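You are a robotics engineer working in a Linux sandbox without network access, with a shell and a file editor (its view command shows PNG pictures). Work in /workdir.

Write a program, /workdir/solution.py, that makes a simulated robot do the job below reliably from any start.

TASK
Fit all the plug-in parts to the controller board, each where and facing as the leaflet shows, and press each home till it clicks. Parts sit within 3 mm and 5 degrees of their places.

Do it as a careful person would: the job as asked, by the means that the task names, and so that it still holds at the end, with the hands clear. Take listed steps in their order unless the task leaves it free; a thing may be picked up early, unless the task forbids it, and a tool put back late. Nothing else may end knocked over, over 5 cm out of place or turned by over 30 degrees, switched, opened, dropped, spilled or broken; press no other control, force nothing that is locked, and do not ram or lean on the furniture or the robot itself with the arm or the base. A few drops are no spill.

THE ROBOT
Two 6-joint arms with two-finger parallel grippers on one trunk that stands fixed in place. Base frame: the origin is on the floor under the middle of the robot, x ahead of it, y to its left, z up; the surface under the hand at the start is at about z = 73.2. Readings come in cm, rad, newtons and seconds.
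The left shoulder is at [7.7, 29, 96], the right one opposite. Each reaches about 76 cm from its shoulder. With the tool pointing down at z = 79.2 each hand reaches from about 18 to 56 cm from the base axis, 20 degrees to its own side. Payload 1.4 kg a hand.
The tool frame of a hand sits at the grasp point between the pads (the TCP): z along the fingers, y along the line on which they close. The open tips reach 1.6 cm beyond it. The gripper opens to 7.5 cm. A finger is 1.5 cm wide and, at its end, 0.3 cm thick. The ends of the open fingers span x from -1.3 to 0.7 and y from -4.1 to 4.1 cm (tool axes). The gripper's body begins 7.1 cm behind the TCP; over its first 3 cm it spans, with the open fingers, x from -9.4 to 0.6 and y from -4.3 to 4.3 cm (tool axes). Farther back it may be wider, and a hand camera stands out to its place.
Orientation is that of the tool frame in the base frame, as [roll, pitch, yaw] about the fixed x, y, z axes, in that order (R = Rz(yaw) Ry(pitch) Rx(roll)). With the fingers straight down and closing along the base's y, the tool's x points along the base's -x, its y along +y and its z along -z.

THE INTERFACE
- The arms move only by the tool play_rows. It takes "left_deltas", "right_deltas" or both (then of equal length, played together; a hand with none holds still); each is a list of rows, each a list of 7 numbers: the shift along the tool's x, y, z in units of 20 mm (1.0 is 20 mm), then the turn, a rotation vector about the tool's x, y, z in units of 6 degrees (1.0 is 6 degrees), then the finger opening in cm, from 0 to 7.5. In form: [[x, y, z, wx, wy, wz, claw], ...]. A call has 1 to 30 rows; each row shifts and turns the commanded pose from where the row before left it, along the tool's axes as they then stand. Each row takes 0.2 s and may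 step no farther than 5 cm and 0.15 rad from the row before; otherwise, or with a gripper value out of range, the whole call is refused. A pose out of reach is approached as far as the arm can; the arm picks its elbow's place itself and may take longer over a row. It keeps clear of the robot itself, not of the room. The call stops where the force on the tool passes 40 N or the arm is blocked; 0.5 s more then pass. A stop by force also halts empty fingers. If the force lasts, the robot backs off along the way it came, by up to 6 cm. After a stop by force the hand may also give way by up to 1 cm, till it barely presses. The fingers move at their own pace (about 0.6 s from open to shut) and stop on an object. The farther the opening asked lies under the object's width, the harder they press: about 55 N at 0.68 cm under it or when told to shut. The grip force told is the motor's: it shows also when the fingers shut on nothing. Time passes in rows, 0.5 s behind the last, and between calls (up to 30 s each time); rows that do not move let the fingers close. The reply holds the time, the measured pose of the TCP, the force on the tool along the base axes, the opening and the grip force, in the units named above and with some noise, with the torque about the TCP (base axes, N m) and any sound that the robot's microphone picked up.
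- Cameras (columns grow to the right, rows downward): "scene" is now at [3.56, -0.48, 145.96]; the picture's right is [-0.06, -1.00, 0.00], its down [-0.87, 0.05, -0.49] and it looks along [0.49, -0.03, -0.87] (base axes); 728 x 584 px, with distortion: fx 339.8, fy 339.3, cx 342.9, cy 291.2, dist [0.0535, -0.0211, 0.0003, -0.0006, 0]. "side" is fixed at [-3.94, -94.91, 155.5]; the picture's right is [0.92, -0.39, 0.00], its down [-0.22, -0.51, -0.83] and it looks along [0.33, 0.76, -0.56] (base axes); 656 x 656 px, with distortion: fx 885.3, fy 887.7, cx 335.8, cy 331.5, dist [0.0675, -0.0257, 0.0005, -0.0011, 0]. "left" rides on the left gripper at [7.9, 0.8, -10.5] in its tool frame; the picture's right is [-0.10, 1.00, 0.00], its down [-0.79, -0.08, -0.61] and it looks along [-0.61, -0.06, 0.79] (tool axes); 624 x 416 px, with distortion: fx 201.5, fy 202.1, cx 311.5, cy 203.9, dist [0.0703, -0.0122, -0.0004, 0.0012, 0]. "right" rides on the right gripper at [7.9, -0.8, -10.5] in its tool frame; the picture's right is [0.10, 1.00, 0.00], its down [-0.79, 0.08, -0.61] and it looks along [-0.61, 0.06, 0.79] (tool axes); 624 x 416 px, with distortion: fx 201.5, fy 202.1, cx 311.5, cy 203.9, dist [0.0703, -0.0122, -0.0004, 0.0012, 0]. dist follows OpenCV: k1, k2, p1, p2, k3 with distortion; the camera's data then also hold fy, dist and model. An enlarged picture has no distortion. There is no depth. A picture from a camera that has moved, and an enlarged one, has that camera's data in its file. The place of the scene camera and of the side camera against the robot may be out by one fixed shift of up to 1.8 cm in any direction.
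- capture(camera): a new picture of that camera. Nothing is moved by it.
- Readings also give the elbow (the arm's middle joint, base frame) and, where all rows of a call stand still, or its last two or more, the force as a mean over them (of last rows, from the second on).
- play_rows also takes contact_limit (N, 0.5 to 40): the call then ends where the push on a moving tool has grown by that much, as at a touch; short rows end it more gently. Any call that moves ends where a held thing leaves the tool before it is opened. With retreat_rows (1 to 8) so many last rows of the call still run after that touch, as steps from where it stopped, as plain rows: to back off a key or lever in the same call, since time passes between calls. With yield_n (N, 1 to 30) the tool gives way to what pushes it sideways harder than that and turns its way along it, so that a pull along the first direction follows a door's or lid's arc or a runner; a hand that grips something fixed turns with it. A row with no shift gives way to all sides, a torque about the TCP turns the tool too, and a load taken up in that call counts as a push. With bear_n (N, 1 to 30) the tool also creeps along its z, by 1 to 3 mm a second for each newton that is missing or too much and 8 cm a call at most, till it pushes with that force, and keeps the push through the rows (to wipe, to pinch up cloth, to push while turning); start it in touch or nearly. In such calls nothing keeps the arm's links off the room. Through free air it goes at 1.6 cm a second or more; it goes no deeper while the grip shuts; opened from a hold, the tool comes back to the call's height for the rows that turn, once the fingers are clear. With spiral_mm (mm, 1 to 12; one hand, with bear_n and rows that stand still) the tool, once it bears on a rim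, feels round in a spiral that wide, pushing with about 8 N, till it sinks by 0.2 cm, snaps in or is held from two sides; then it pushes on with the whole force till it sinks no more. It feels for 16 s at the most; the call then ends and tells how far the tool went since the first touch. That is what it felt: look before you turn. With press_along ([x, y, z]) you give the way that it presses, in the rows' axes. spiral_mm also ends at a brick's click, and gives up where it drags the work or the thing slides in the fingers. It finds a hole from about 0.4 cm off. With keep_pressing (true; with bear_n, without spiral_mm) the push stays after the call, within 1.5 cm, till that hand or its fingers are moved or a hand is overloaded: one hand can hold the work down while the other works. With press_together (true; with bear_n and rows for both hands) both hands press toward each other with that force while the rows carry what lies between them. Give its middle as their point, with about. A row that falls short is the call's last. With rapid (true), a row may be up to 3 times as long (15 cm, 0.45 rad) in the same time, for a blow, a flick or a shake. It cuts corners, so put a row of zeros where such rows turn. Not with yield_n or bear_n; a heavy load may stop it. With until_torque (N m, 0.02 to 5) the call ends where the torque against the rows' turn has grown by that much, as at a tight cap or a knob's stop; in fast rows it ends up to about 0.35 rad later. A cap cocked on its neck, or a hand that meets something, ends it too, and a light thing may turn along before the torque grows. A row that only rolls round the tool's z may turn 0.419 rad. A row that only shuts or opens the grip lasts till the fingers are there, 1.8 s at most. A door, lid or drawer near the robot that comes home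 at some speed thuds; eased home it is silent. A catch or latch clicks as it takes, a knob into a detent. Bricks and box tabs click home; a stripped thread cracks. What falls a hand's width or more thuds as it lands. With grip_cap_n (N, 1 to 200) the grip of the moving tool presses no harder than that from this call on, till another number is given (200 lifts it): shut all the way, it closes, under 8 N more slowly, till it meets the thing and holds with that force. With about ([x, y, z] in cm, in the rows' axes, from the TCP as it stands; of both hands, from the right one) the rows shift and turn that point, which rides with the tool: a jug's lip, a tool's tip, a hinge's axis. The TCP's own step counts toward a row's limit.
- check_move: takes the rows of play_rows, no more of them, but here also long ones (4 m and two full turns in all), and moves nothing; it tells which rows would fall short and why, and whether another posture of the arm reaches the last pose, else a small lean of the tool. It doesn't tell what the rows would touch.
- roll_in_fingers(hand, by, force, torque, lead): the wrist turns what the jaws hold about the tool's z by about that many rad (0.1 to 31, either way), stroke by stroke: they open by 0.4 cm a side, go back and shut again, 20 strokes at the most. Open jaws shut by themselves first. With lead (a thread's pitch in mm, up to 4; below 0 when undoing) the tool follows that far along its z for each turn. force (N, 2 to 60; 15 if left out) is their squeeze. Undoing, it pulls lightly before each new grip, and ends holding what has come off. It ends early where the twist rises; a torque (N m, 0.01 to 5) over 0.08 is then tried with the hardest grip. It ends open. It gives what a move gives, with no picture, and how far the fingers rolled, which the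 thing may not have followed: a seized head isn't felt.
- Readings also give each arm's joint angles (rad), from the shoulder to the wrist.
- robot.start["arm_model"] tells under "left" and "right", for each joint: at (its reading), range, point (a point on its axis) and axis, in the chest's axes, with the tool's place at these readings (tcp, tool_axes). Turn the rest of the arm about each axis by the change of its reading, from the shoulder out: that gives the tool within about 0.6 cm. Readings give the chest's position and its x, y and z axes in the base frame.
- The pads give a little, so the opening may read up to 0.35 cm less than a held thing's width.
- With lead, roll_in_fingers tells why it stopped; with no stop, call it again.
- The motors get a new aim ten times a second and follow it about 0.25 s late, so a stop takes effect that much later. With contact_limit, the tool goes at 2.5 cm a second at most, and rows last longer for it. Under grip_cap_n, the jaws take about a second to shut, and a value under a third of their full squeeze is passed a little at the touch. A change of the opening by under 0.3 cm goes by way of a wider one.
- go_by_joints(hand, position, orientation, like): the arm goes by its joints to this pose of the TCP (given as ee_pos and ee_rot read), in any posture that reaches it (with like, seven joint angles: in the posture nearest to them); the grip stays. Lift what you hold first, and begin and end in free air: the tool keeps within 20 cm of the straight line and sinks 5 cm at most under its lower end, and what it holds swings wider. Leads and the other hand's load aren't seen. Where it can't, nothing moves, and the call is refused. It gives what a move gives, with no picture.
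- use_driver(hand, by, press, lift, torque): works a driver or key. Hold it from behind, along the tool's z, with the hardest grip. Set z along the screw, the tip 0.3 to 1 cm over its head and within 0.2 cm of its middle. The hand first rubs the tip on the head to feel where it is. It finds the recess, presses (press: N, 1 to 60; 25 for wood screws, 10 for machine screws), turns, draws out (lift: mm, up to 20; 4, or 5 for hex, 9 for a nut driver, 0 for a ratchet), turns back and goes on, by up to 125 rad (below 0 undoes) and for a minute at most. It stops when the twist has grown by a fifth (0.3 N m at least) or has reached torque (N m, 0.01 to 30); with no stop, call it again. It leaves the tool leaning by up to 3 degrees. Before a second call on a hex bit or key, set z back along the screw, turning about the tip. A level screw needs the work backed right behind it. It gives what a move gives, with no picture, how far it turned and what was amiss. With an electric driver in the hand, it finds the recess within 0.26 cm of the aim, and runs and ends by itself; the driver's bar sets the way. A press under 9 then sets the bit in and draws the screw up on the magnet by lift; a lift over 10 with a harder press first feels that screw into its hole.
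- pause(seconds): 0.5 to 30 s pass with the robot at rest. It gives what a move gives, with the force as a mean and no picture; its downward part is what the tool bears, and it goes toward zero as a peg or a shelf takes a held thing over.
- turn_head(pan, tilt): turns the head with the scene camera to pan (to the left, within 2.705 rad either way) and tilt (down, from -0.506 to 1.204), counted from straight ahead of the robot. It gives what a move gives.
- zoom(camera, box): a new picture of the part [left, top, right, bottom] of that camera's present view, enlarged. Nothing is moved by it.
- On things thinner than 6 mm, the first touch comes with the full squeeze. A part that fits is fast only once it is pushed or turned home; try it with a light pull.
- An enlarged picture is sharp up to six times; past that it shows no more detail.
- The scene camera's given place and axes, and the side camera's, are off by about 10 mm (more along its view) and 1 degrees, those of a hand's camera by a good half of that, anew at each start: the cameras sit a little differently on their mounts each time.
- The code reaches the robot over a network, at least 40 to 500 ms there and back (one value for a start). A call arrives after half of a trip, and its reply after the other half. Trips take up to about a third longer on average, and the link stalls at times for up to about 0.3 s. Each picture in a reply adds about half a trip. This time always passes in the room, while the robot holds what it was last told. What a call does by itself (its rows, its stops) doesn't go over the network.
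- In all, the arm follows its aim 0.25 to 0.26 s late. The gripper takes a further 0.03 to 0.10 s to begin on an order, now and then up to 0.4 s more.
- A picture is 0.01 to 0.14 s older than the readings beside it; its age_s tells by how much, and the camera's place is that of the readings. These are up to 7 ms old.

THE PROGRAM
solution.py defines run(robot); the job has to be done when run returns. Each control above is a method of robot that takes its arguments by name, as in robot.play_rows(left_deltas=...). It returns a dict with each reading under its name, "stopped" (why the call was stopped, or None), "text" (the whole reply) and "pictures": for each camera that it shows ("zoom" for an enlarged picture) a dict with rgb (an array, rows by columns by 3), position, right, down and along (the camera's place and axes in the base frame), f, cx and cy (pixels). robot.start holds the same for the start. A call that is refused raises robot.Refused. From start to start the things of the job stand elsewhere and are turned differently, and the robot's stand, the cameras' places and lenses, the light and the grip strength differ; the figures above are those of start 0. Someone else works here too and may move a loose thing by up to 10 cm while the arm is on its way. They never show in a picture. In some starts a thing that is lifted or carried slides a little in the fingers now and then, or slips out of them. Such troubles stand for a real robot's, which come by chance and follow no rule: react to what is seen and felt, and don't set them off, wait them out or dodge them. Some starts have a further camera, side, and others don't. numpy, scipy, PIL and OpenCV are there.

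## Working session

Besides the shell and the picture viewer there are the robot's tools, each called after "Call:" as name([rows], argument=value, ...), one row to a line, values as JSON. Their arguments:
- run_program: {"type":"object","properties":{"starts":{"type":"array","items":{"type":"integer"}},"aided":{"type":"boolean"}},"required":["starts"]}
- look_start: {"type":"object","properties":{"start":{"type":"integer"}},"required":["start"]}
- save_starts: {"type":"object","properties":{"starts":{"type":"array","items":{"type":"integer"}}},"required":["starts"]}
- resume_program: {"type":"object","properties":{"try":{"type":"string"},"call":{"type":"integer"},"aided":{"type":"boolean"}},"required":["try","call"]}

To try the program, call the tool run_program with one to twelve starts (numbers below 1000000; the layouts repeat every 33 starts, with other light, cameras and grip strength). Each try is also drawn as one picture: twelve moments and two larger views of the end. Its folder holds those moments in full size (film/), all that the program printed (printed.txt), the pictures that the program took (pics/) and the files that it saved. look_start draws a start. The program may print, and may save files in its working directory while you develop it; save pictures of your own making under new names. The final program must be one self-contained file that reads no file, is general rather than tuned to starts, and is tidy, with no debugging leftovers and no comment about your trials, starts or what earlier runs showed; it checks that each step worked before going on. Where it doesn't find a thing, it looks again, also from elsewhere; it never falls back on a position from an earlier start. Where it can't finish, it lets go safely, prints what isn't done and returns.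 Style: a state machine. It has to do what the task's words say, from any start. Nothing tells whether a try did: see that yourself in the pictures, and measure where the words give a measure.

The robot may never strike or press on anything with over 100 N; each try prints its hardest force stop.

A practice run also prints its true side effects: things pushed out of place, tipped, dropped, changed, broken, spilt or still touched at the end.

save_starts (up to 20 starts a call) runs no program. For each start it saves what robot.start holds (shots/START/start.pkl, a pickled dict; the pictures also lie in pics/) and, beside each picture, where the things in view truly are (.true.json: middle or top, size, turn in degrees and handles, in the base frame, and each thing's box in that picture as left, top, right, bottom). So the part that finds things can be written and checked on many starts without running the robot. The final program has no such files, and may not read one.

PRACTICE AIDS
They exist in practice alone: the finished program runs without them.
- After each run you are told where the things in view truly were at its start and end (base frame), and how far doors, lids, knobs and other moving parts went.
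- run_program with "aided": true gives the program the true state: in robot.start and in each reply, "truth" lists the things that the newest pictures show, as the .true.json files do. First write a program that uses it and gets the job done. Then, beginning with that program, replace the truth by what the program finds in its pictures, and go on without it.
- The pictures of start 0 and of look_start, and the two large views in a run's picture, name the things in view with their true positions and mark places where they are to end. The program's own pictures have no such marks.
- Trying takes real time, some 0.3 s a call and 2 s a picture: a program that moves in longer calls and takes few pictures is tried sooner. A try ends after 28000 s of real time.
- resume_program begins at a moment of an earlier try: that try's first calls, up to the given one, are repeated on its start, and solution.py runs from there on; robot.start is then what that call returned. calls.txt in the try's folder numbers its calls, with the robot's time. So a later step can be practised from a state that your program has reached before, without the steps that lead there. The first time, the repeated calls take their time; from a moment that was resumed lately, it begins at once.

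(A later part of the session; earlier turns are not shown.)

View /workdir/runs/050_start207/film.png

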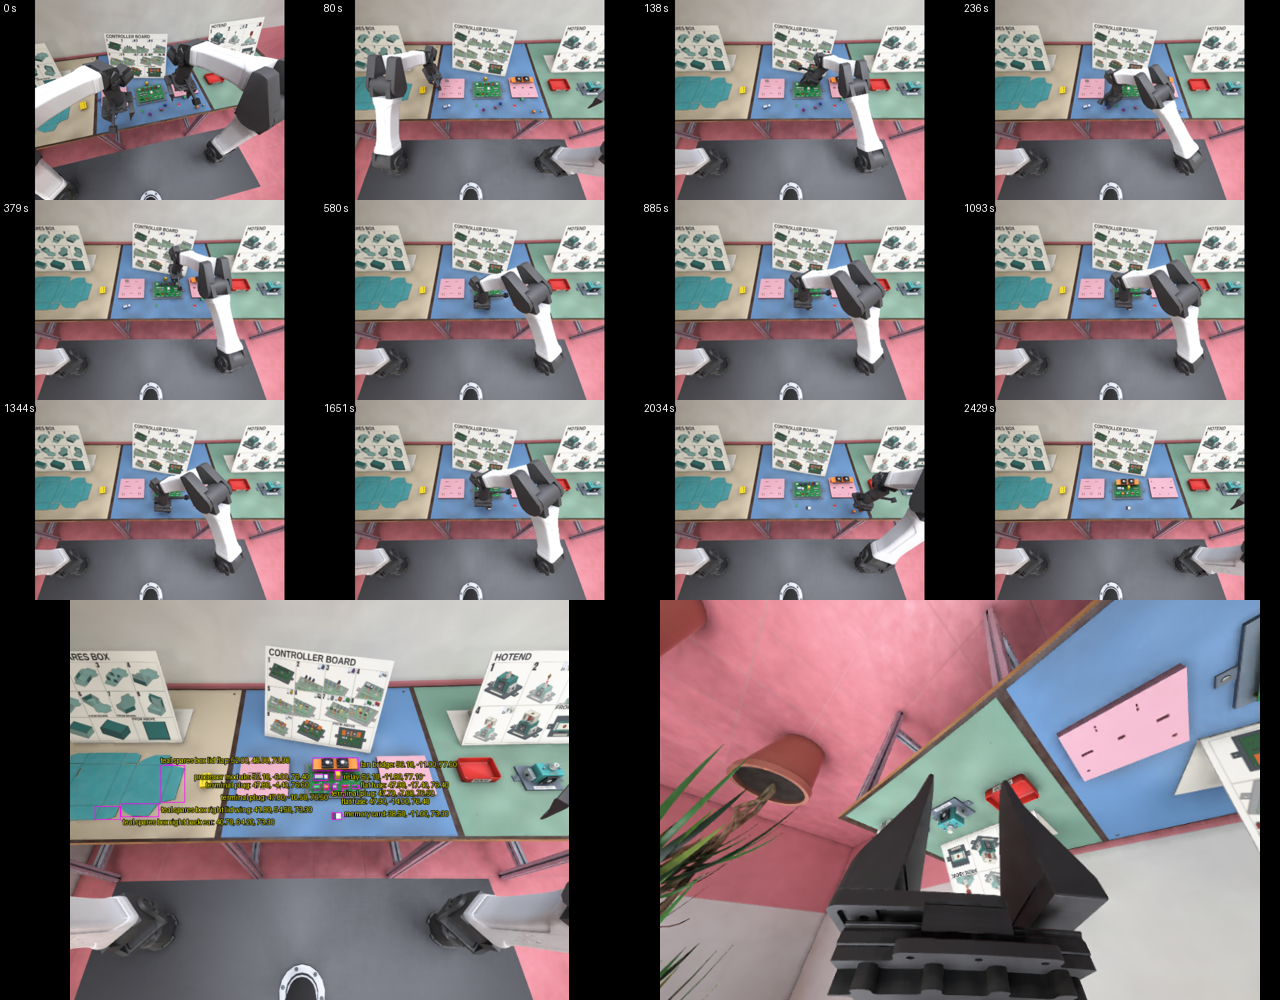

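```bash
cd /workdir; cat src/plan.py
```

```text
from finder import *

# ---------------------------------------------------------------- grasps

BACK_OFF = 4.5
LEANS, ROLLS = (-0.45, -0.22, 0, 0.25, 0.5, 0.68, 0.82), (0, -0.25, 0.25, -0.45, 0.45)


class Grasps:
    """Ways to hold a part: the tool's pose G in the part's frame, the middle of the pads' contact there,
    the width held, how poor the hold is, and a family number shared by those that are turned alike."""

    def __init__(self, G, contact, width, cost, family):
        self.G, self.contact, self.width, self.cost, self.family = G, contact, width, cost, family

    def __len__(self):
        return len(self.G)

    def __getitem__(self, index):
        return Grasps(*(a[index] for a in (self.G, self.contact, self.width, self.cost, self.family)))


def placed_points(T, width, points):
    """The x, y and z of gripper points for each of several tool poses and openings."""
    T = T.astype(np.float32)
    spread = T[:, :3, 1:2] * np.asarray(width, np.float32).reshape(-1, 1, 1) / 2
    return (np.concatenate([T[:, :3, :3], spread], 2) @ points.T + T[:, :3, 3:]).transpose(1, 0, 2)


def clash(model, G, width):
    """Whether the gripper would be inside a part, for each of several poses in the part's frame and openings."""
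    x, y, z = placed_points(G, width, np.vstack([TIP_POINTS, BODY_POINTS]))
    return np.any([((x > x0) & (x < x1) & (y > y0) & (y < y1) & (z > z0) & (z < z1)).any(1)
                   for (x0, y0, z0), (x1, y1, z1) in zip(model.lo, model.hi) if min(x1 - x0, y1 - y0) > 0.1], axis=0)


def tip_places(low, high, axis, R):
    """Places of the TCP for gripping a box along an axis with the tool turned by R, more and less deep."""
    lead = max((k for k in range(3) if k != axis), key=lambda k: abs(R[k, 2]))
    side, way = 3 - axis - lead, np.sign(R[lead, 2])
    corner = max(way * (R[lead, 0] * x + R[lead, 2] * TIP) for x in FINGER[0][1:3])
    pad = R[side] @ (-0.2, 0, TIP - 0.3)
    near = (low if way > 0 else high)[lead]
    extent = high[lead] - low[lead]
    depths = np.unique(np.minimum((0.5, 0.72, 1.0, 1.35), extent - 0.08)) if extent > 0.4 else np.array([extent, 0.5, 0.6])
    places = np.zeros((len(depths), 9, 3))
    places[..., axis] = (low[axis] + high[axis]) / 2
    places[..., lead] = near + way * (depths[:, None] - corner)
    places[..., side] = np.linspace(low[side] - 0.3, high[side] + 0.3, 9) - pad
    return places.reshape(-1, 3)


@functools.lru_cache(None)
def grasps_of(kind):
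    pad = np.array([(x, 0, z) for z in np.arange(TIP - 0.04, -0.3, -0.08) for x in np.arange(*finger_section(z)[:2], 0.08)])
    found = []
    for spans, axes in kind.grips:
        low, high = np.array(spans[::2]), np.array(spans[1::2])
        for axis, step, flip in itertools.product(axes, range(24), (-1, 1)):
            across = np.eye(3)[axis]
            R = tool_frame(rot(step * math.pi / 12 * across) @ ((0, 0, -1) if axis < 2 else (0, 1, 0)), flip * across)
            for place in tip_places(low, high, axis, R):
                touching = pad @ R.T + place
                touching = touching[np.all((touching > low) & (touching < high), axis=1)]
                area = len(touching) * 0.08 ** 2
                if area > 0.115:
                    found.append((pose(R, place), touching.mean(0), high[axis] - low[axis], 0.25 / min(area, 1.6),
                                  48 * axis + 2 * step + (flip > 0)))
    grasps = Grasps(*map(np.array, zip(*found)))
    grasps.cost += 0.3 * clash(kind.model, grasps.G @ pose(None, (0, 0, 0.3)), grasps.width + 0.1)
    grasps.cost += 0.5 * clash(kind.model, grasps.G, grasps.width + 2.0)
    return grasps[~clash(kind.model, grasps.G, grasps.width + 0.1)]


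def reach_costs(arm, T, caution=0.0):
    """How awkward tool poses are for an arm, the way back from them included; infinite out of its reach.
    caution weighs the risk that a grasp turns out a little unlike its plan."""
    poses = [arm.solve(P) for P in (T, T @ pose(None, (0, 0, -BACK_OFF)))]
    margin = np.minimum(*(joint_margin(q - arm.errors[OFFSET]) for q in poses))
    room, spare = np.minimum(*map(arm.body_room, poses)), np.minimum(*map(slack, poses))
    costs = 0.05 / np.maximum(margin, 0.02) + 35 * np.maximum(0.08 - margin, 0) + 0.8 * np.maximum(4 - room, 0)
    costs += caution * (50 * np.maximum(0.07 - np.minimum(margin, spare), 0) + 1.5 * np.maximum(2.2 - room, 0))
    return np.where((margin > 0.012) & (spare > 0.002) & (room > 0.8), costs, np.inf)


def slants(T):
    """How far from upright a hand's camera looks at the fingertips, for each tool pose."""
    return np.arccos(np.clip(T[:, 2, :3] @ unit(CAMERA_PLACE - (0, 0, TIP)), -1, 1))


def clearance(relief, T, width, points, margin):
    """How high the lowest of some gripper points is above what lies within a margin of it, for each tool pose."""
    x, y, z = placed_points(T, width, points)
    return (z - relief.heights_at(x, y, margin)).min(1)


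def width_between_pads(points):
    """How wide the share of some points (tool axes) is that lies well between the pads. What is wider beside them squirts out."""
    x, y, z = points.T
    least, greatest = finger_section(z)[:2]
    y = y[(z < TIP - 0.1) & (x > least + 0.1) & (x < greatest - 0.1)]
    return np.ptp(y) if len(y) else 0.0


def opening_for(relief, model, T, G, width):
    """The widest opening that there is room for, around a part at the pose T with the tool at G in its frame."""
    for spare, margin in ((2.0, 0.8), (1.3, 0.5), (1.0, 0.3), (0.75, 0.3)):
        behind = clash(model, G[None], width + spare + 0.8)[0] and not clash(model, G[None], width + 0.6)[0]
        if clearance(relief, (T @ G)[None], width + spare, TIP_POINTS, margin)[0] > -0.1 and not behind:
            return min(width + spare, 7.5)
    return width + 0.5


# ---------------------------------------------------------------- passing a part from hand to hand

GIVER_SPARE, TAKER_SPARE = 0.6, 0.9
MEETING_TURNS = Rotation.random(4000, random_state=0).as_matrix()


def gripper_gaps(giver, taker, points):
    """For each pair of grasps: the gap between the giver's gripper and some points of the taker's."""
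    T = (np.linalg.inv(giver.G)[:, None] @ taker.G).reshape(-1, 4, 4)
    held = np.repeat(giver.width, len(taker)).astype(np.float32)[:, None]
    swept = points.copy()
    swept[:, 1] += np.where(np.abs(points[:, 1]) > 0, points[:, 3] * TAKER_SPARE / 2, 0)
    x, y, z = placed_points(T, np.tile(taker.width, len(giver)), swept)
    beside = np.abs(y) - held / 2
    beside -= np.clip(beside, 0, GIVER_SPARE / 2)
    gaps = [hull.gap(x, beside, z) for hull in FINGER_HULLS[1][:1 if points is TIP_POINTS else 3]]
    if points is not TIP_POINTS:
        gaps += [hull.gap(x, y, z) for hull in BODY_HULLS]
    return np.min([gap.min(1) for gap in gaps], axis=0).reshape(len(giver), len(taker))


def share_in_sight(model, watcher, holder):
    """How much of a part the camera of one grasp sees past the gripper of another."""
    V = inv(shifted(pose(tool_frame((-0.5, 0, 0.87), (0, 1, 0))), CAMERA_PLACE + (0, 0, -2))) @ inv(watcher.G[0])
    P = apply(V, (model.outline + model.centre) / 2)
    hulls = gripper_hulls(V @ holder.G[0], holder.width[0])
    return np.mean(np.min([hull.depths(place, P / P[:, 2:]) for hull, place in hulls], axis=0) > P[:, 2] - 1.5)


# ---------------------------------------------------------------- what to do next with a part

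class Plan:
    """An arm, its grasp, and what it does with the part: "fit", "put", "drop", "shove" or "pass" it, at or to the pose T."""

    def __init__(self, cost=np.inf, arm=None, grasp=None, action=None, T=None, taker=None, taken=None):
        self.cost, self.arm, self.grasp, self.action, self.T = cost, arm, grasp, action, T
        self.taker, self.taken = taker, taken


def cheapest(plans):
    return min(plans, key=lambda plan: plan.cost, default=Plan())


class Planner:
    """Finds the easiest way of bringing a part to one of its seats, or just out of the way if it isn't due."""

    PUTTING, PASSING = 2.0, 3.0

    def __init__(self, arms, bench, part, others, seats, due):
        self.arms, self.bench, self.part, self.seats, self.due = arms, bench, part, seats, due
        self.relief = bench.relief.with_things(others)
        self.seat_relief = self.relief if due else bench.relief
        self.grasps = grasps_of(part.kind)
        self.fitting = {arm: self.fit_costs(arm, self.grasps).min(0) for arm in arms}
        self.stages, self.rests, self.meetings = {}, {}, {}

    def costs(self, arm, grasps, T, relief=None, caution=0.0):
        """How awkward each grasp is for an arm with the part at the pose T; infinite where it can't be had."""
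        relief = relief or self.relief
        tools, costs = T @ grasps.G, np.full(len(grasps), np.inf)
        k = np.flatnonzero((tools[:, 2, 2] < -0.55) & (np.abs(tools[:, 2, 1]) < 0.66))
        costs[k] = grasps.cost[k] + reach_costs(arm, tools[k], caution)
        k = k[np.isfinite(costs[k])]
        k = k[clearance(relief, tools[k], grasps.width[k], BODY_POINTS, 0.8) > 0.4]
        tools, (x, y, z) = tools[k], placed_points(tools[k], grasps.width[k], TIP_POINTS)
        gaps = [(z - relief.heights_at(x, y, margin)).min(1) for margin in (0.1, 0.3, 0.6)]
        found = costs[k] + 0.8 * np.arccos(-np.maximum(tools[:, 2, 2], -1)) ** 2 + 1.2 * (slants(tools) - 0.82) ** 2
        found += np.where(gaps[0] > -0.03, 0, np.where(gaps[0] > -0.25, 4, np.inf)) + 1.2 * (gaps[1] < -0.03) + 0.3 * (gaps[2] < -0.03)
        found += 0.1 * np.linalg.norm((grasps.contact[k] - self.part.model.centre) @ T[:2, :3].T, axis=1)
        for hand, family in self.part.failed_grasps:
            found += (1.0 if hand is arm else 0.4) * (1.5 * (grasps.family[k] == family) + (grasps.family[k] // 48 == family // 48))
        costs[:] = np.inf
        costs[k] = found
        return costs

    def unseen(self, grasps):
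        """For each grasp: the share of the part that the things around it hide from a hand that is about to close in."""
        T, model = self.part.T, self.part.model
        points = apply(T, (model.outline + model.centre) / 2)
        points[:, 2] = np.maximum(points[:, 2], self.relief.at(points, 0.1) + 0.1)
        sights = (T @ grasps.G)[:, None, :3] @ np.append(CAMERA_PLACE - (0, 0, BACK_OFF), 1) - points
        ways = points + np.linspace(0.02, 0.26, 13)[:, None, None, None] * sights
        return (self.relief.at(ways) > ways[..., 2]).any(0).mean(1)

    def first_costs(self, arm, grasps):
        """The costs of gripping the part where it lies."""
        costs = self.costs(arm, grasps, self.part.T)
        k = np.flatnonzero(np.isfinite(costs))
        costs[k] += 8 * np.maximum(self.unseen(grasps[k]) - 0.5, 0)
        return costs

    def fit_costs(self, arm, grasps):
        """The costs of pressing the part into each of its seats."""
        feet, contact = self.part.kind.feet[:, :2], grasps.contact[:, :2]
        off_centre = np.linalg.norm(contact - feet.mean(0), axis=1)
        overhang = np.linalg.norm(contact - np.clip(contact, feet.min(0), feet.max(0)), axis=1)
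        edge_on = (np.abs(grasps.G[:, 1, 1]) > 0.7) * (not self.part.kind.stands)
        extra = 0.4 * off_centre + 0.6 * np.maximum(off_centre - 1, 0) + 8 * overhang + 0.3 * edge_on
        extra += np.arccos(np.clip(-grasps.G[:, 2, 2], -1, 1)) ** 2 + 50 * np.maximum(slants(grasps.G) - 0.9, 0) ** 2
        extra += 6.0 * (grasps.width < 0.3) + 4 * np.maximum(grasps.cost - 0.6, 0)
        return np.array([self.costs(arm, grasps, shifted(seat, (0, 0, -0.25)), self.seat_relief, grasps is self.grasps) + extra
                         for seat in self.seats])

    def free_places(self, R):
        """Poses in which the part, tilted by R and turned about the upright, lies free on the table."""
        model, bench = self.part.model, self.bench
        free = cv2.distanceTransform((self.relief.heights < bench.table + 0.05).astype(np.uint8), cv2.DIST_L2, 3)
        free = Relief(free * Relief.CELL)
        front = max(bench.board.T[0, 3] - 19.5, 16.5)
        middles = apply(bench.board.T, np.pad(grid((-30, -16), (31, 16), 2.0).reshape(-1, 2), ((0, 0), (0, 1))))
        middles[:, 2] = bench.table - ((model.corners - model.centre) @ R[2]).min()
        body = np.vstack([(model.outline - model.centre) * (share, 1, 1) for share in (0, 0.33, 0.67, 1)])
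        places = []
        for yaw in np.arange(8) * math.pi / 4:
            turn = rz(yaw) @ R
            spots = middles[:, None] + body @ turn.T
            room = np.minimum(free.at(spots), spots[..., 0] - front).min(1)
            for arm in self.arms:
                away = np.linalg.norm(middles[:, :2] - (31, 4 * SIDE[arm.hand]), axis=1)
                costs = np.where(room > 1.0, 3.0 / np.clip(room, 1, 5) - 0.2 + 0.03 * away, np.inf)
                costs += 0.2 * (middles[:, 1] * SIDE[arm.hand] < 0)
                for _ in range(2):
                    k = costs.argmin()
                    if np.isfinite(costs[k]):
                        places.append((costs[k], pose(turn, middles[k] - turn @ model.centre)))
                    costs = np.where(np.linalg.norm(middles - middles[k], axis=1) < 9, np.inf, costs)
        return places

    def stages_for(self, rest):
        """Free places for one way of resting, each with its grasps' costs and the cost of going on from there."""
        if rest not in self.stages:
            places = self.free_places(self.part.kind.rests[rest])
            costs = {arm: np.array([self.costs(arm, self.grasps, T) for _, T in places]).reshape(-1, len(self.grasps))
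                     for arm in self.arms}
            onward = np.full(len(places), 12.0)
            for arm in self.arms if places else ():
                onward = np.minimum(onward, (costs[arm] + self.fitting[arm]).min(1))
            for arm in self.arms if places and rest else ():
                onward = np.minimum(onward, costs[arm].min(1) + self.PASSING + self.PUTTING + 5)
                plan = self.passing(arm, self.grasps, costs[arm].min(0), self.fitting[arm.partner], onward.min() + 1)
                if plan.arm:
                    before = np.array([self.costs(arm, plan.grasp, T)[0] for _, T in places])
                    onward = np.minimum(onward, plan.cost + before - before.min())
            self.stages[rest] = [(T, {arm: costs[arm][k] for arm in self.arms}, self.PUTTING + cost + onward[k])
                                 for k, (cost, T) in enumerate(places)]
        return self.stages[rest]

    def usable_rests(self, T):
        """The ways of resting to consider for a part that lay or lies at the pose T."""
        kind = self.part.kind
        nearest = int(np.argmax([rest[2] @ T[2, :3] for rest in kind.rests]))
        flattest = 1 + int(np.argmin([np.ptp(kind.model.corners @ rest[2]) for rest in kind.rests[1:]]))
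        return {0, nearest} if kind.stands else {nearest or flattest, flattest}

    def put_costs(self, arm, grasps, rests):
        """For each grasp the least cost of putting the part down and going on, and the pose in which it does so."""
        stages = [stage for rest in rests for stage in self.stages_for(rest)]
        if not stages:
            return np.full(len(grasps), np.inf), [None] * len(grasps)
        costs = np.array([(known[arm] if grasps is self.grasps else self.costs(arm, grasps, shifted(T, (0, 0, 0.25)))) + onward
                          for T, known, onward in stages])
        return costs.min(0), [stages[k][0] for k in costs.argmin(0)]

    def meeting(self, giver, given, taker, taken):
        """The cost of the best pose of the part for passing it between two grasps, and that pose."""
        key = giver.hand, given.family[0], taken.family[0]
        if key not in self.meetings:
            model, found = self.part.model, [(np.inf, None)]
            nearest = max(31, self.bench.board.T[0, 3] - 12), 0, 0
            for middle in np.add(nearest, ((0, 0, 13), (6, 0, 13), (1, 0, 19), (8, 0, 19), (5, 0, 25))):
                T = np.tile(np.eye(4), (len(MEETING_TURNS), 1, 1))
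                T[:, :3, :3] = MEETING_TURNS
                T[:, :3, 3] = middle - MEETING_TURNS @ model.centre + (0, 0, self.bench.table)
                A, B = T @ given.G[0], T @ taken.G[0]
                k = np.flatnonzero(((A - B)[:, 1] @ (*-WRIST_TO_TCP, 1)) * SIDE[giver.hand] > 13)
                costs = reach_costs(giver, A[k]) + reach_costs(taker, B[k]) + 0.08 * (middle[2] - 13)
                for i in np.argsort(costs)[:20]:
                    P = apply(T[k[i]], model.outline)
                    room = clearance(self.relief, np.array([A[k[i]], B[k[i]]]), 5.0, BODY_POINTS, 2.0).min()
                    if min(room, (P[:, 2] - self.relief.at(P, 2.0)).min()) > 2.5:
                        found.append((costs[i], T[k[i]]))
                        break
            self.meetings[key] = min(found, key=lambda f: f[0])
        return self.meetings[key]

    def passing(self, giver, grasps, before, after, limit):
        """The best plan under a limit that passes the part on, given the costs before and after for each grasp."""
        def families(grasps, costs):
            groups = [np.flatnonzero((grasps.family == f) & np.isfinite(costs)) for f in np.unique(grasps.family[np.isfinite(costs)])]
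            return [(costs[k].min(), grasps[k], costs[k]) for k in groups]

        pairs = [(a[0] + b[0] + self.PASSING, a[1:], b[1:]) for a in families(grasps, before) for b in families(self.grasps, after)
                 if a[1].G[0, :3, 2] @ b[1].G[0, :3, 2] < 0.6]
        best, taker = Plan(limit), giver.partner
        for least, (given, cost_given), (taken, cost_taken) in sorted(pairs, key=lambda p: p[0])[:400]:
            if least + 0.4 > best.cost:
                break
            if gripper_gaps(given[:1], taken[:1], BODY_POINTS)[0, 0] < -0.8:
                continue
            gaps = gripper_gaps(given, taken, TIP_POINTS)
            costs = np.where(gaps > 0.03, 30 * np.maximum(0.35 - gaps, 0) + 3 * np.maximum(0.7 - gaps, 0), np.inf) + cost_given[:, None] + cost_taken
            i, j = np.unravel_index(costs.argmin(), costs.shape)
            a, b, cost = given[[i]], taken[[j]], costs[i, j] + self.PASSING
            room = gripper_gaps(a, b, BODY_POINTS)[0, 0]
            cost += 1.2 * max(2.7 - room, 0) + 2.5 * self.part.passes.count((a.family[0], b.family[0]))
            cost += 3.0 * (self.part.kind.thin and min(a.width[0], b.width[0]) > 1)
            if cost + 0.3 > best.cost or room < 0.8:
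                continue
            awkward, T = self.meeting(giver, a, taker, b)
            cost += awkward + 3.0 * (1 - share_in_sight(self.part.model, b, a))
            if cost < best.cost:
                best = Plan(cost, giver, a, "pass", T, taker, b)
        return best if best.arm else Plan()

    def plan(self, starts, lay):
        """The best plan. starts holds arms, grasps and the costs of getting them; lay is how the part last lay."""
        plans = []
        for arm, grasps, before in starts if self.due else ():
            costs = self.fit_costs(arm, grasps) + before
            seat, k = np.unravel_index(costs.argmin(), costs.shape)
            plans.append(Plan(costs[seat, k], arm, grasps[[k]], "fit", self.seats[seat]))
        least = min(before.min() for _, _, before in starts) + min(costs.min() for costs in self.fitting.values())
        if cheapest(plans).cost < least + 3.0:
            return cheapest(plans)
        rests = self.usable_rests(lay)
        for arm, grasps, before in starts:
            costs, places = self.put_costs(arm, grasps, rests)
            k = np.argmin(costs + before)
            plans.append(Plan(costs[k] + before[k], arm, grasps[[k]], "put", places[k]))
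        for arm, grasps, before in starts:
            after = self.put_costs(arm.partner, self.grasps, rests)[0]
            after = np.minimum(after, self.fitting[arm.partner]) if self.due else after
            plans.append(self.passing(arm, grasps, before, after, cheapest(plans).cost))
        return cheapest(plans)

    def pick_up(self, bias=None):
        """The best plan from where the part lies; bias(arm, grasps) gives further costs."""
        return self.plan([(arm, self.grasps, self.first_costs(arm, self.grasps) + (bias(arm, self.grasps) if bias else 0))
                          for arm in self.arms], self.part.T)

    def snatch(self):
        """The best plan that grips the part across whichever way there is room, to set it down in the open."""
        T, model = self.part.T, self.part.model
        points, found = apply(T, model.points(*model.edge_points(0.35)[:2])), []
        low, high = points[:, 2].min(), points[:, 2].max()
        level = T[:3, np.argmin(np.abs(T[2, :3]))]
        for step, lean, roll in itertools.product(range(24), LEANS, ROLLS):
            yaw = math.atan2(level[1], level[0]) + step * math.pi / 12
            R = rz(yaw) @ rx(roll) @ ry(math.pi - lean)
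            skew = math.acos(min(np.abs(rz(yaw)[:, 1] @ T[:3, :3]).max(), 1))
            for aside in (-0.6, -0.3, 0.0, 0.3, 0.6):
                tip = self.part.middle + aside * rz(yaw)[:, 0]
                across = points[np.abs((points - tip) @ rz(yaw)[:, 0]) < 1.6] @ R[:, 1]
                width = np.ptp(across)
                drop = (width + 1) / 2 * abs(math.sin(roll))
                tip[2] = max(low + 0.08 + drop, high - 1.3 - drop) + 0.54 * abs(math.sin(lean))
                tip += R[:, 1] * ((across.max() + across.min()) / 2 - tip @ R[:, 1])
                tool = pose(R, tip - R @ (-0.09, 0, TIP))
                if width < 6.5 and (roll == 0 or tip[2] + drop < high - 0.3):
                    wedge = np.clip(width - width_between_pads(apply(inv(tool), points)), 0, 0.5)
                    cost = abs(aside) + width + 4 * wedge + 12 * skew ** 2 + abs(lean) + 5 * abs(roll)
                    found.append((inv(T) @ tool, model.centre, width, cost, 144 + step))
        plans, grasps = [], Grasps(*map(np.array, zip(*found)))
        for arm in self.arms:
            costs = self.first_costs(arm, grasps)
            grasp = grasps[[costs.argmin()]]
            plans += [Plan(costs.min() + cost + self.costs(arm, grasp, place)[0], arm, grasp, "drop", place)
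                      for cost, place in self.free_places(T[:3, :3])]
        return cheapest(plans)

    def pushers(self, points, way):
        """Poses of the fingertips on the table behind the part; the best have an edge or both tips level and square to the way."""
        T, found = self.part.T, []
        middle = apply(T, np.reshape(self.part.kind.grips[0][0], (3, 2)).mean(1))
        for turn, askew, lean, roll in itertools.product(range(4), (0, -0.35, 0.35), LEANS, ROLLS + (0.65, -0.65)):
            yaw, cant = math.atan2(way[1], way[0]) + turn * math.pi / 2 + askew, abs(lean if turn % 2 else roll)
            R, claw = rz(yaw) @ rx(roll) @ ry(math.pi - lean), 0.2 if turn % 2 or cant > 0.3 else 0.8
            tips = placed_points(pose(R)[None], claw, TIP_POINTS)[:, 0].T
            lowest = tips[tips[:, 2] < tips[:, 2].min() + 0.3].mean(0)
            place = np.append(middle[:2] - lowest[:2], self.bench.table + 0.02 - tips[:, 2].min())
            front = ((tips + place)[tips[:, 2] + place[2] < points[:, 2].max() + 0.2] @ way).max()
            place -= way * (front + 0.3 - (points @ way).min())
            found.append((inv(T) @ pose(R, place), apply(inv(T), place + lowest), claw,
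                          abs(lean) + abs(roll) + 2 * abs(askew) + 4 * cant, 192 + round(12 * yaw / math.pi) % 24))
        return Grasps(*map(np.array, zip(*found)))

    def shove(self):
        """The best plan that pushes the part over the table to where it can be gripped."""
        T, model = self.part.T, self.part.model
        points, plans = apply(T, model.points(*model.edge_points(0.5)[:2])), []
        for heading in np.arange(16) * math.pi / 8 if points[:, 2].min() < self.bench.table + 0.3 else ():
            way, ends = rz(heading)[:, 0], []
            for length in range(1, 13):
                if self.relief.at(points + length * way, 0.3).max() > self.bench.table + 0.1:
                    break
                if length % 3 == 1 and length > 1:
                    onward = [self.costs(arm, self.grasps, shifted(T, (length + s) * way), caution=1.0).min()
                              for arm in self.arms for s in (-1.5, 0)]
                    ends.append((min(max(onward[:2]), max(onward[2:])) + 0.15 * length, length))
            cost, length = min(ends, default=(np.inf, 0))
            grasps = cost < np.inf and self.pushers(points, way)
            for arm in self.arms if grasps else ():
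                costs = np.max([self.costs(arm, grasps, shifted(T, s * length * way), caution=1.0) for s in (0, 0.5, 1)], axis=0)
                plans.append(Plan(cost + costs.min(), arm, grasps[[costs.argmin()]], "shove", shifted(T, length * way)))
        return cheapest(plans)

    def free_up(self):
        """The best plan for a part that has no good grasp where it lies. A flat one is better pushed than snatched."""
        snatch, shove = self.snatch(), self.shove()
        shove.cost += -4.0 if self.part.kind.thin else 5.0
        return cheapest([snatch, shove])

    def set_down(self, arm, grasp):
        """The best plan that sets a held part down, however it then lies."""
        plans = []
        for lean in (0.0, 0.4):
            for cost, place in self.free_places(ry(math.pi - lean) @ grasp.G[0, :3, :3].T):
                tool = place @ grasp.G
                place = shifted(place, (0, 0, max(0.1 - clearance(self.relief, tool, grasp.width, TIP_POINTS, 0.1)[0], 0)))
                plans.append(Plan(cost + self.costs(arm, grasp, place)[0], arm, grasp, "drop", place))
        return cheapest(plans)

    def carry_on(self, arm, grasp, lay):
        """The best plan for the part in an arm's grasp."""
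        return self.plan([(arm, grasp, np.zeros(1))], lay)


# ---------------------------------------------------------------- the way out for a part that is stuck in the board

class WayOut:
    """The easiest ways between the sockets to the board's edge, in the board's frame."""

    CELL, LOW, HIGH = 0.2, np.array([-14.0, -11.0]), np.array([14.0, 11.0])
    MOVES = [(i, j) for i in (-1, 0, 1) for j in (-1, 0, 1) if i or j]

    def __init__(self, relief, board, size):
        spots = grid(self.LOW, self.HIGH, self.CELL).transpose(1, 0, 2)
        heights = relief.at(apply(board, np.pad(spots, ((0, 0), (0, 0), (0, 1)))), 0.1) - board[2, 3]
        room = cv2.distanceTransform((heights < 0.2).astype(np.uint8), cv2.DIST_L2, 5) * self.CELL
        below = np.linalg.norm(spots[:, :, None] - STANDOFFS, axis=3).min(2)
        toll = 1 + 25 * np.maximum(1.35 - room, 0) ** 2 + 25 * np.maximum(1.8 - below, 0) ** 2
        self.costs = np.where((np.abs(spots) - BOARD.hi[0, :2]).max(2) > size + 0.6, 0.0, 1e6)
        for _ in range(150):
            for move in self.MOVES:
                self.costs = np.minimum(self.costs, np.roll(self.costs, move, (0, 1)) + toll * math.hypot(*move))

    def heading(self, point):
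        """The way to go from a point."""
        start = cell = np.clip(((point[:2] - self.LOW) / self.CELL).round().astype(int), 6, np.array(self.costs.shape) - 7)
        for _ in range(5):
            if self.costs[tuple(cell)] > 0:
                cell = cell + min(self.MOVES, key=lambda move: self.costs[tuple(cell + move)])
        return unit(np.append(cell - start + 0.01 * point[:2] / (9, 6), 0))
```

```bash
cd /workdir; cat pics.py; awk 'NR>380 && NR<480' runs/050_start207/calls.txt | cut -c1-110
```

```text
"""pics.py run size cols n... : raw pictures of calls"""
import sys,glob,os,cv2,numpy as np
run=glob.glob('/workdir/runs/%s*'%sys.argv[1])[0];size=int(sys.argv[2]);cols=int(sys.argv[3])
F=sorted((f for f in glob.glob(run+'/pics/*.png') if not os.path.basename(f).startswith('000')),key=lambda f:int(os.path.basename(f).split('_')[0]))
calls=[l.split() for l in open(run+'/calls.txt')]
ns=[int(c[0]) for c in calls if len(c)>3 and c[3].startswith(('zoom','capture'))]
ims=[]
for a in sys.argv[4:]:
    im=cv2.imread(F[ns.index(int(a))]);im=cv2.resize(im,(size,size*2//3),interpolation=cv2.INTER_AREA);cv2.putText(im,a,(5,20),0,.7,(0,255,255),2);ims.append(im)
while len(ims)%cols: ims.append(ims[0]*0)
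cv2.imwrite('/workdir/tmp/m.jpg',np.vstack([np.hstack(ims[i:i+cols]) for i in range(0,len(ims),cols)]))
381 667.9 s play_rows
382 669.4 s play_rows
383 670.7 s play_rows
384 670.9 s zoom
385 671.9 s play_rows
386 674.2 s play_rows
387 676.1 s play_rows
388 676.2 s zoom
389 677.9 s play_rows
390 679.6 s play_rows
391 681.1 s play_rows
392 682.2 s play_rows
393 684.1 s play_rows
394 687.1 s play_rows
395 687.3 s zoom
396 688.6 s check_move
397 691.0 s play_rows
398 692.1 s play_rows
399 693.2 s play_rows
400 694.3 s play_rows
401 695.9 s play_rows
402 697.2 s play_rows
403 697.4 s zoom
404 698.4 s play_rows
405 700.7 s play_rows
406 702.6 s play_rows
407 702.8 s zoom
408 704.5 s play_rows
409 706.2 s play_rows
410 707.7 s play_rows
411 708.6 s play_rows
412 710.5 s play_rows
413 713.6 s play_rows
414 713.8 s zoom
415 714.7 s check_move
416 716.8 s play_rows
417 718.4 s play_rows
418 720.3 s play_rows
419 722.4 s play_rows
420 723.5 s play_rows
421 725.0 s play_rows
422 726.3 s play_rows
423 726.5 s zoom
424 727.5 s play_rows
425 730.0 s play_rows
426 732.0 s play_rows
427 732.1 s zoom
428 733.9 s play_rows
429 735.6 s play_rows
430 737.0 s play_rows
431 738.2 s play_rows
432 739.9 s play_rows
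433 743.2 s play_rows
434 743.4 s zoom
435 744.4 s check_move
436 746.9 s play_rows
437 748.5 s play_rows
438 749.6 s play_rows
439 751.0 s play_rows
440 752.3 s play_rows
441 752.5 s zoom
442 753.6 s play_rows
443 755.9 s play_rows
444 757.8 s play_rows
445 758.0 s zoom
446 759.7 s play_rows
447 761.4 s play_rows
448 762.9 s play_rows
449 764.0 s play_rows
450 765.7 s play_rows
451 769.2 s play_rows
452 769.4 s zoom
453 770.7 s check_move
454 773.2 s play_rows
455 774.3 s play_rows
456 775.4 s play_rows
457 776.5 s play_rows
458 778.0 s play_rows
459 779.3 s play_rows
460 779.5 s zoom
461 780.5 s play_rows
462 783.0 s play_rows
463 784.9 s play_rows
464 785.1 s zoom
465 786.9 s play_rows
466 788.6 s play_rows
467 790.3 s play_rows
468 791.4 s play_rows
469 793.2 s play_rows
470 796.3 s play_rows
471 796.5 s zoom
472 797.6 s check_move
473 800.0 s play_rows
474 801.8 s play_rows
475 802.9 s play_rows
476 804.0 s play_rows
477 805.1 s play_rows
478 806.2 s play_rows
479 807.3 s play_rows
```

```bash
cd /workdir; awk '$4=="zoom"||$4=="capture"{printf "%s(%d) ",$1,$2}' runs/050_start207/calls.txt | cut -c1-1500; echo; sed -n 1,60p src/things.py; sed -n 284,348p src/job.py
```

```text
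4(4) 5(5) 6(5) 7(5) 8(6) 9(6) 10(6) 11(7) 13(14) 15(19) 17(23) 19(26) 22(36) 24(42) 26(47) 28(51) 31(80) 37(89) 39(96) 42(102) 47(108) 56(122) 58(129) 65(137) 75(149) 83(159) 85(166) 90(176) 91(176) 92(176) 93(177) 94(177) 95(177) 96(178) 97(178) 99(200) 107(210) 114(229) 120(239) 122(244) 127(250) 135(260) 138(276) 144(289) 146(296) 149(302) 153(307) 163(322) 165(327) 171(334) 179(344) 181(350) 188(359) 190(364) 198(373) 206(383) 208(388) 214(396) 216(401) 224(410) 229(416) 238(427) 240(432) 247(451) 254(466) 262(476) 264(481) 269(487) 278(498) 281(510) 291(524) 293(531) 296(537) 299(541) 308(555) 315(573) 327(588) 331(594) 338(605) 349(619) 353(625) 360(636) 366(644) 370(649) 377(661) 384(670) 388(676) 395(687) 403(697) 407(702) 414(713) 423(726) 427(732) 434(743) 441(752) 445(758) 452(769) 460(779) 464(785) 471(796) 483(811) 487(817) 494(827) 505(840) 509(846) 516(856) 528(871) 532(877) 539(888) 549(900) 553(906) 560(917) 570(930) 574(935) 581(946) 589(955) 593(961) 600(972) 611(985) 615(991) 622(1002) 635(1019) 639(1025) 646(1036) 658(1050) 662(1055) 669(1066) 675(1075) 679(1081) 686(1092) 693(1102) 697(1107) 704(1119) 715(1132) 719(1138) 726(1149) 740(1167) 744(1173) 751(1184) 760(1196) 764(1201) 771(1212) 779(1222) 783(1228) 790(1239) 798(1250) 802(1256) 809(1267) 821(1281) 825(1287) 832(1298) 840(1308) 844(1314) 851(1324) 857(1333) 861(1338) 868(1349) 874(1356) 878(1362) 885(1374) 897(1389) 901(1394) 908(1406) 921(1421) 925(1426) 932(1437) 944(1451) 948(1457) 955(1468)

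from vision import *

# ---------------------------------------------------------------- the board and its parts
# Axes of the board and of a fitted part: x to the right, y to the back, z up.
# The board's origin is the middle of its top; a part's is the middle of its pins' ends.

BOARD_HEIGHT = 2.06
DRIVER_PLACES = (-4.5, -1.5, 1.5, 4.5)
LIGHT_GRIP, FULL_GRIP = 15, 200


def box(x, y, width, depth, z0, z1, material, weight=1.0):
    return x - width / 2, x + width / 2, y - depth / 2, y + depth / 2, z0, z1, material, weight


def socket(x, y, width, depth, height, slot_width, slot_depth, material):
    wall_x, wall_y = (width - slot_width) / 2, (depth - slot_depth) / 2
    return ([box(x, y + s * (depth - wall_y) / 2, width, wall_y, 0, height, material) for s in (-1, 1)] +
            [box(x + s * (width - wall_x) / 2, y, wall_x, slot_depth, 0, height, material) for s in (-1, 1)])


def board_model():
    boxes = [box(0, 0, 18.0, 12.28, -0.16, 0, "pcb"), box(0, -0.25, 20.9, 14.8, -BOARD_HEIGHT, -1.26, "steel", 0)]
    for s in (-1, 1):
        boxes += [box(11.6 * s, -0.25, 2.3, 2.4, -BOARD_HEIGHT, -1.7, "steel", 0),
                  box(11.75 * s, -0.25, 0.9, 0.9, -1.7, -1.35, "silver", 0), box(7.0 * s, 3.62, 1.41, 1.41, 0, 1.16, "white")]
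        boxes += socket(-5.0, -0.374 + 0.888 * s, 5.07, 0.548, 0.79, 4.77, 0.17, "white")
    for x, colour in zip(DRIVER_PLACES, ("blue", "blue", "blue", "purple")):
        for s, material in ((-1, "red"), (1, colour)):
            boxes += socket(x + 0.638 * s, 3.62, 0.544, 2.256, 0.785, 0.19, 1.89, material)
    boxes.append(box(0.8, -0.27, 1.72, 2.3, 0, 1.06, "white"))
    boxes += socket(5.805, -0.366, 2.8, 0.64, 1.34, 2.53, 0.26, "white")
    for x, width, material in ((-6.6, 2.366, "green"), (-3.41, 1.859, "orange"), (-0.505, 1.343, "grey")):
        boxes += socket(x, -4.576, width, 1.027, 1.064, width - 0.342, 0.685, material)
    for x in (3.0, 6.407):
        boxes += socket(x, -4.566, 1.865, 0.526, 0.86, 1.55, 0.21, "white") + [box(x, -4.566, 0.3, 0.21, 0, 0.86, "white")]
    return Model(boxes)


def driver_model(colour):
    boxes = [box(0, 0, 1.515, 2.03, 0.86, 1.015, colour), (-0.7575, -0.425, -1.015, 1.015, 1.015, 1.15, "red"),
             box(0.15, 0, 1.1, 1.38, 1.015, 1.34, colour)]
    boxes += [box(0.15 + 0.2465 * i, 0, 0.114, 1.38, 1.34, 2.32, colour) for i in range(-2, 3)]
    for s, material in ((-1, "red"), (1, "black")):
        boxes.append(box(0.635 * s, 0, 0.25, 2.03, 0.61, 0.86, material))
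        boxes += [box(0.635 * s, 0.254 * (i - 3.5), 0.064, 0.064, 0, 0.61, "gold", 0.4) for i in range(8)]
    return Model(boxes)


def processor_model():
    boxes = [box(0, 0, 5.1, 2.11, 0.87, 1.03, "blue"), (-2.01, 0.78, -0.83, 0.83, 1.03, 1.79, "silver"),
             (1.12, 2.44, -0.8, 0.8, 1.03, 1.22, "white")]
    for s in (-1, 1):
        boxes.append(box(0, 0.889 * s, 4.85, 0.25, 0.62, 0.87, "black"))
        boxes += [box(0.254 * (i - 9), 0.889 * s, 0.064, 0.064, 0, 0.62, "gold", 0.3) for i in range(19)]
    return Model(boxes)


def relay_model():
    return Model([box(0, 0, 1.53, 2.25, 0.92, 3.4, "yellow"), box(0, 0.735, 1.35, 0.543, 3.3, 3.404, "black"),
                return self.shove if self.plan.action == "shove" else self.straddle
        raise Trouble("no steady view of the " + self.part.kind.name)

    def locate_by_board(self, arm):
        """Where a hand's camera would see a part that is hidden from it, going by the board on which it lies."""
        part, board = self.part, self.bench.board.T
        got = board_in(self.board_model, arm.look(part.middle, 3.0), inv(arm.camera()) @ board, apply(inv(board), part.middle), 0.8)
        return arm.camera() @ got.T @ inv(board) @ part.T if got.support > 0.4 else None

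    def shove(self):
        """Push the part into the open with the fingertips. The next approach sees where it has got to."""
        part, arm, grasp = self.part, self.plan.arm, self.plan.grasp
        tool, way = self.seen @ grasp.G[0], (self.plan.T - part.T)[:3, 3]
        point = apply(inv(grasp.G[0]), grasp.contact[0])
        self.come_down(shifted(tool, 0.8 * UP), 0.15, grasp.width[0])
        land(arm, pose(None, point), tool @ pose(None, point), 1.0)
        start = apply(arm.tool, point)
        arm.slide(way + 0.5 * unit(way), point, 2 * unit(way) - 5 * UP)
        part.T = shifted(part.T, unit(way) * max((apply(arm.tool, point) - start) @ unit(way) - 0.5, 0))
        arm.push(arm.joints, apply(arm.tool, point), 0 * UP, 1)
        arm.reach(shifted(arm.tool, 3 * UP - unit(way)), pace=0.6, rest=0)
        self.tries[self.step] += 1
        return self.choose

    def straddle(self):
        """Bring the open fingers round the part."""
        arm, grasp, relief = self.plan.arm, self.plan.grasp, self.planner.relief
        planned, tool = self.part.T @ grasp.G[0], self.seen @ grasp.G[0]
        if len(self.part.failed_grasps) < 4 and not arm.allows([arm.solve(back(tool, 2)), arm.solve(shifted(tool, -0.3 * UP))]):
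            raise Trouble("the %s is out of reach this way" % self.part.kind.name)
        claw = opening_for(relief, self.part.model, self.part.T, grasp.G[0], grasp.width[0])
        depth = TIP - apply(inv(grasp.G[0]), grasp.contact[0])[2]
        shallow = clearance(relief, planned[None], claw, TIP_POINTS, 0.0)[0] < 0.16 and depth < 0.3
        if shallow:
            claw = min(claw, grasp.width[0] + 1.3)
        self.come_down(back(tool, 2 * depth + 0.6), 0.12 if claw < grasp.width[0] + 1.1 else 0.25, claw)
        if shallow:
            return self.nestle
        arm.reach(tool, 0.15, pace=0.5)
        if (inv(arm.tool) @ tool)[2, 3] > depth + 0.25:
            raise Trouble("the fingers don't get round the " + self.part.kind.name)
        return self.grasp

    def come_down(self, tool, within, claw):
        """Reach a pose beside the part; from straight above where the fingers could land on something close by."""
        on_map = self.part.T @ inv(self.seen) @ tool
        rise = 0.4 - clearance(self.planner.relief, on_map[None], claw, TIP_POINTS, 1.3)[0]
        if rise > 0.5:
            self.plan.arm.reach(shifted(tool, min(rise, 2.5) * UP), 0.12, claw=claw)
        self.plan.arm.reach(tool, within, claw=claw, pace=0.6 if rise > 0.5 else 1.0)

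    def nestle(self):
        """Set the fingertips down beside a thin part, and shift them till the picture shows them at the right place."""
        def lowest(tool):
            return placed_points(tool[None], arm.claw, TIP_POINTS)[2].min()

        part, arm, grasp, tips = self.part, self.plan.arm, self.plan.grasp, pose(None, (0, 0, TIP))
        centre, planned = part.model.centre, part.T @ grasp.G[0]
        floor = max(lowest(planned) - max(clearance(self.planner.relief, planned[None], arm.claw, TIP_POINTS, 0.0)[0], 0), self.bench.table)
        for attempt, tolerance in enumerate((0.3, 0.3, 0.4) if self.plan.action in ("put", "drop") else (0.14, 0.14, 0.2, 0.3, 0.4)):
            if attempt:
                self.come_down(shifted(self.seen @ grasp.G[0], 0.6 * UP), 0.3, arm.claw)
            land(arm, tips, self.seen @ grasp.G[0] @ tips, 1.0)
            drift = (apply(self.seen, centre) - part.middle) * (1, 1, 0)
            picture, V = arm.look(apply(self.seen, centre), zoom_for(part.model, 14)), inv(arm.camera())
```

```bash
cd /workdir; python pics.py 050_start207 400 4 281 291 293 296 299 308 315 327 331 338 349 353 360 366 370 377
```

```text
(no output)
```

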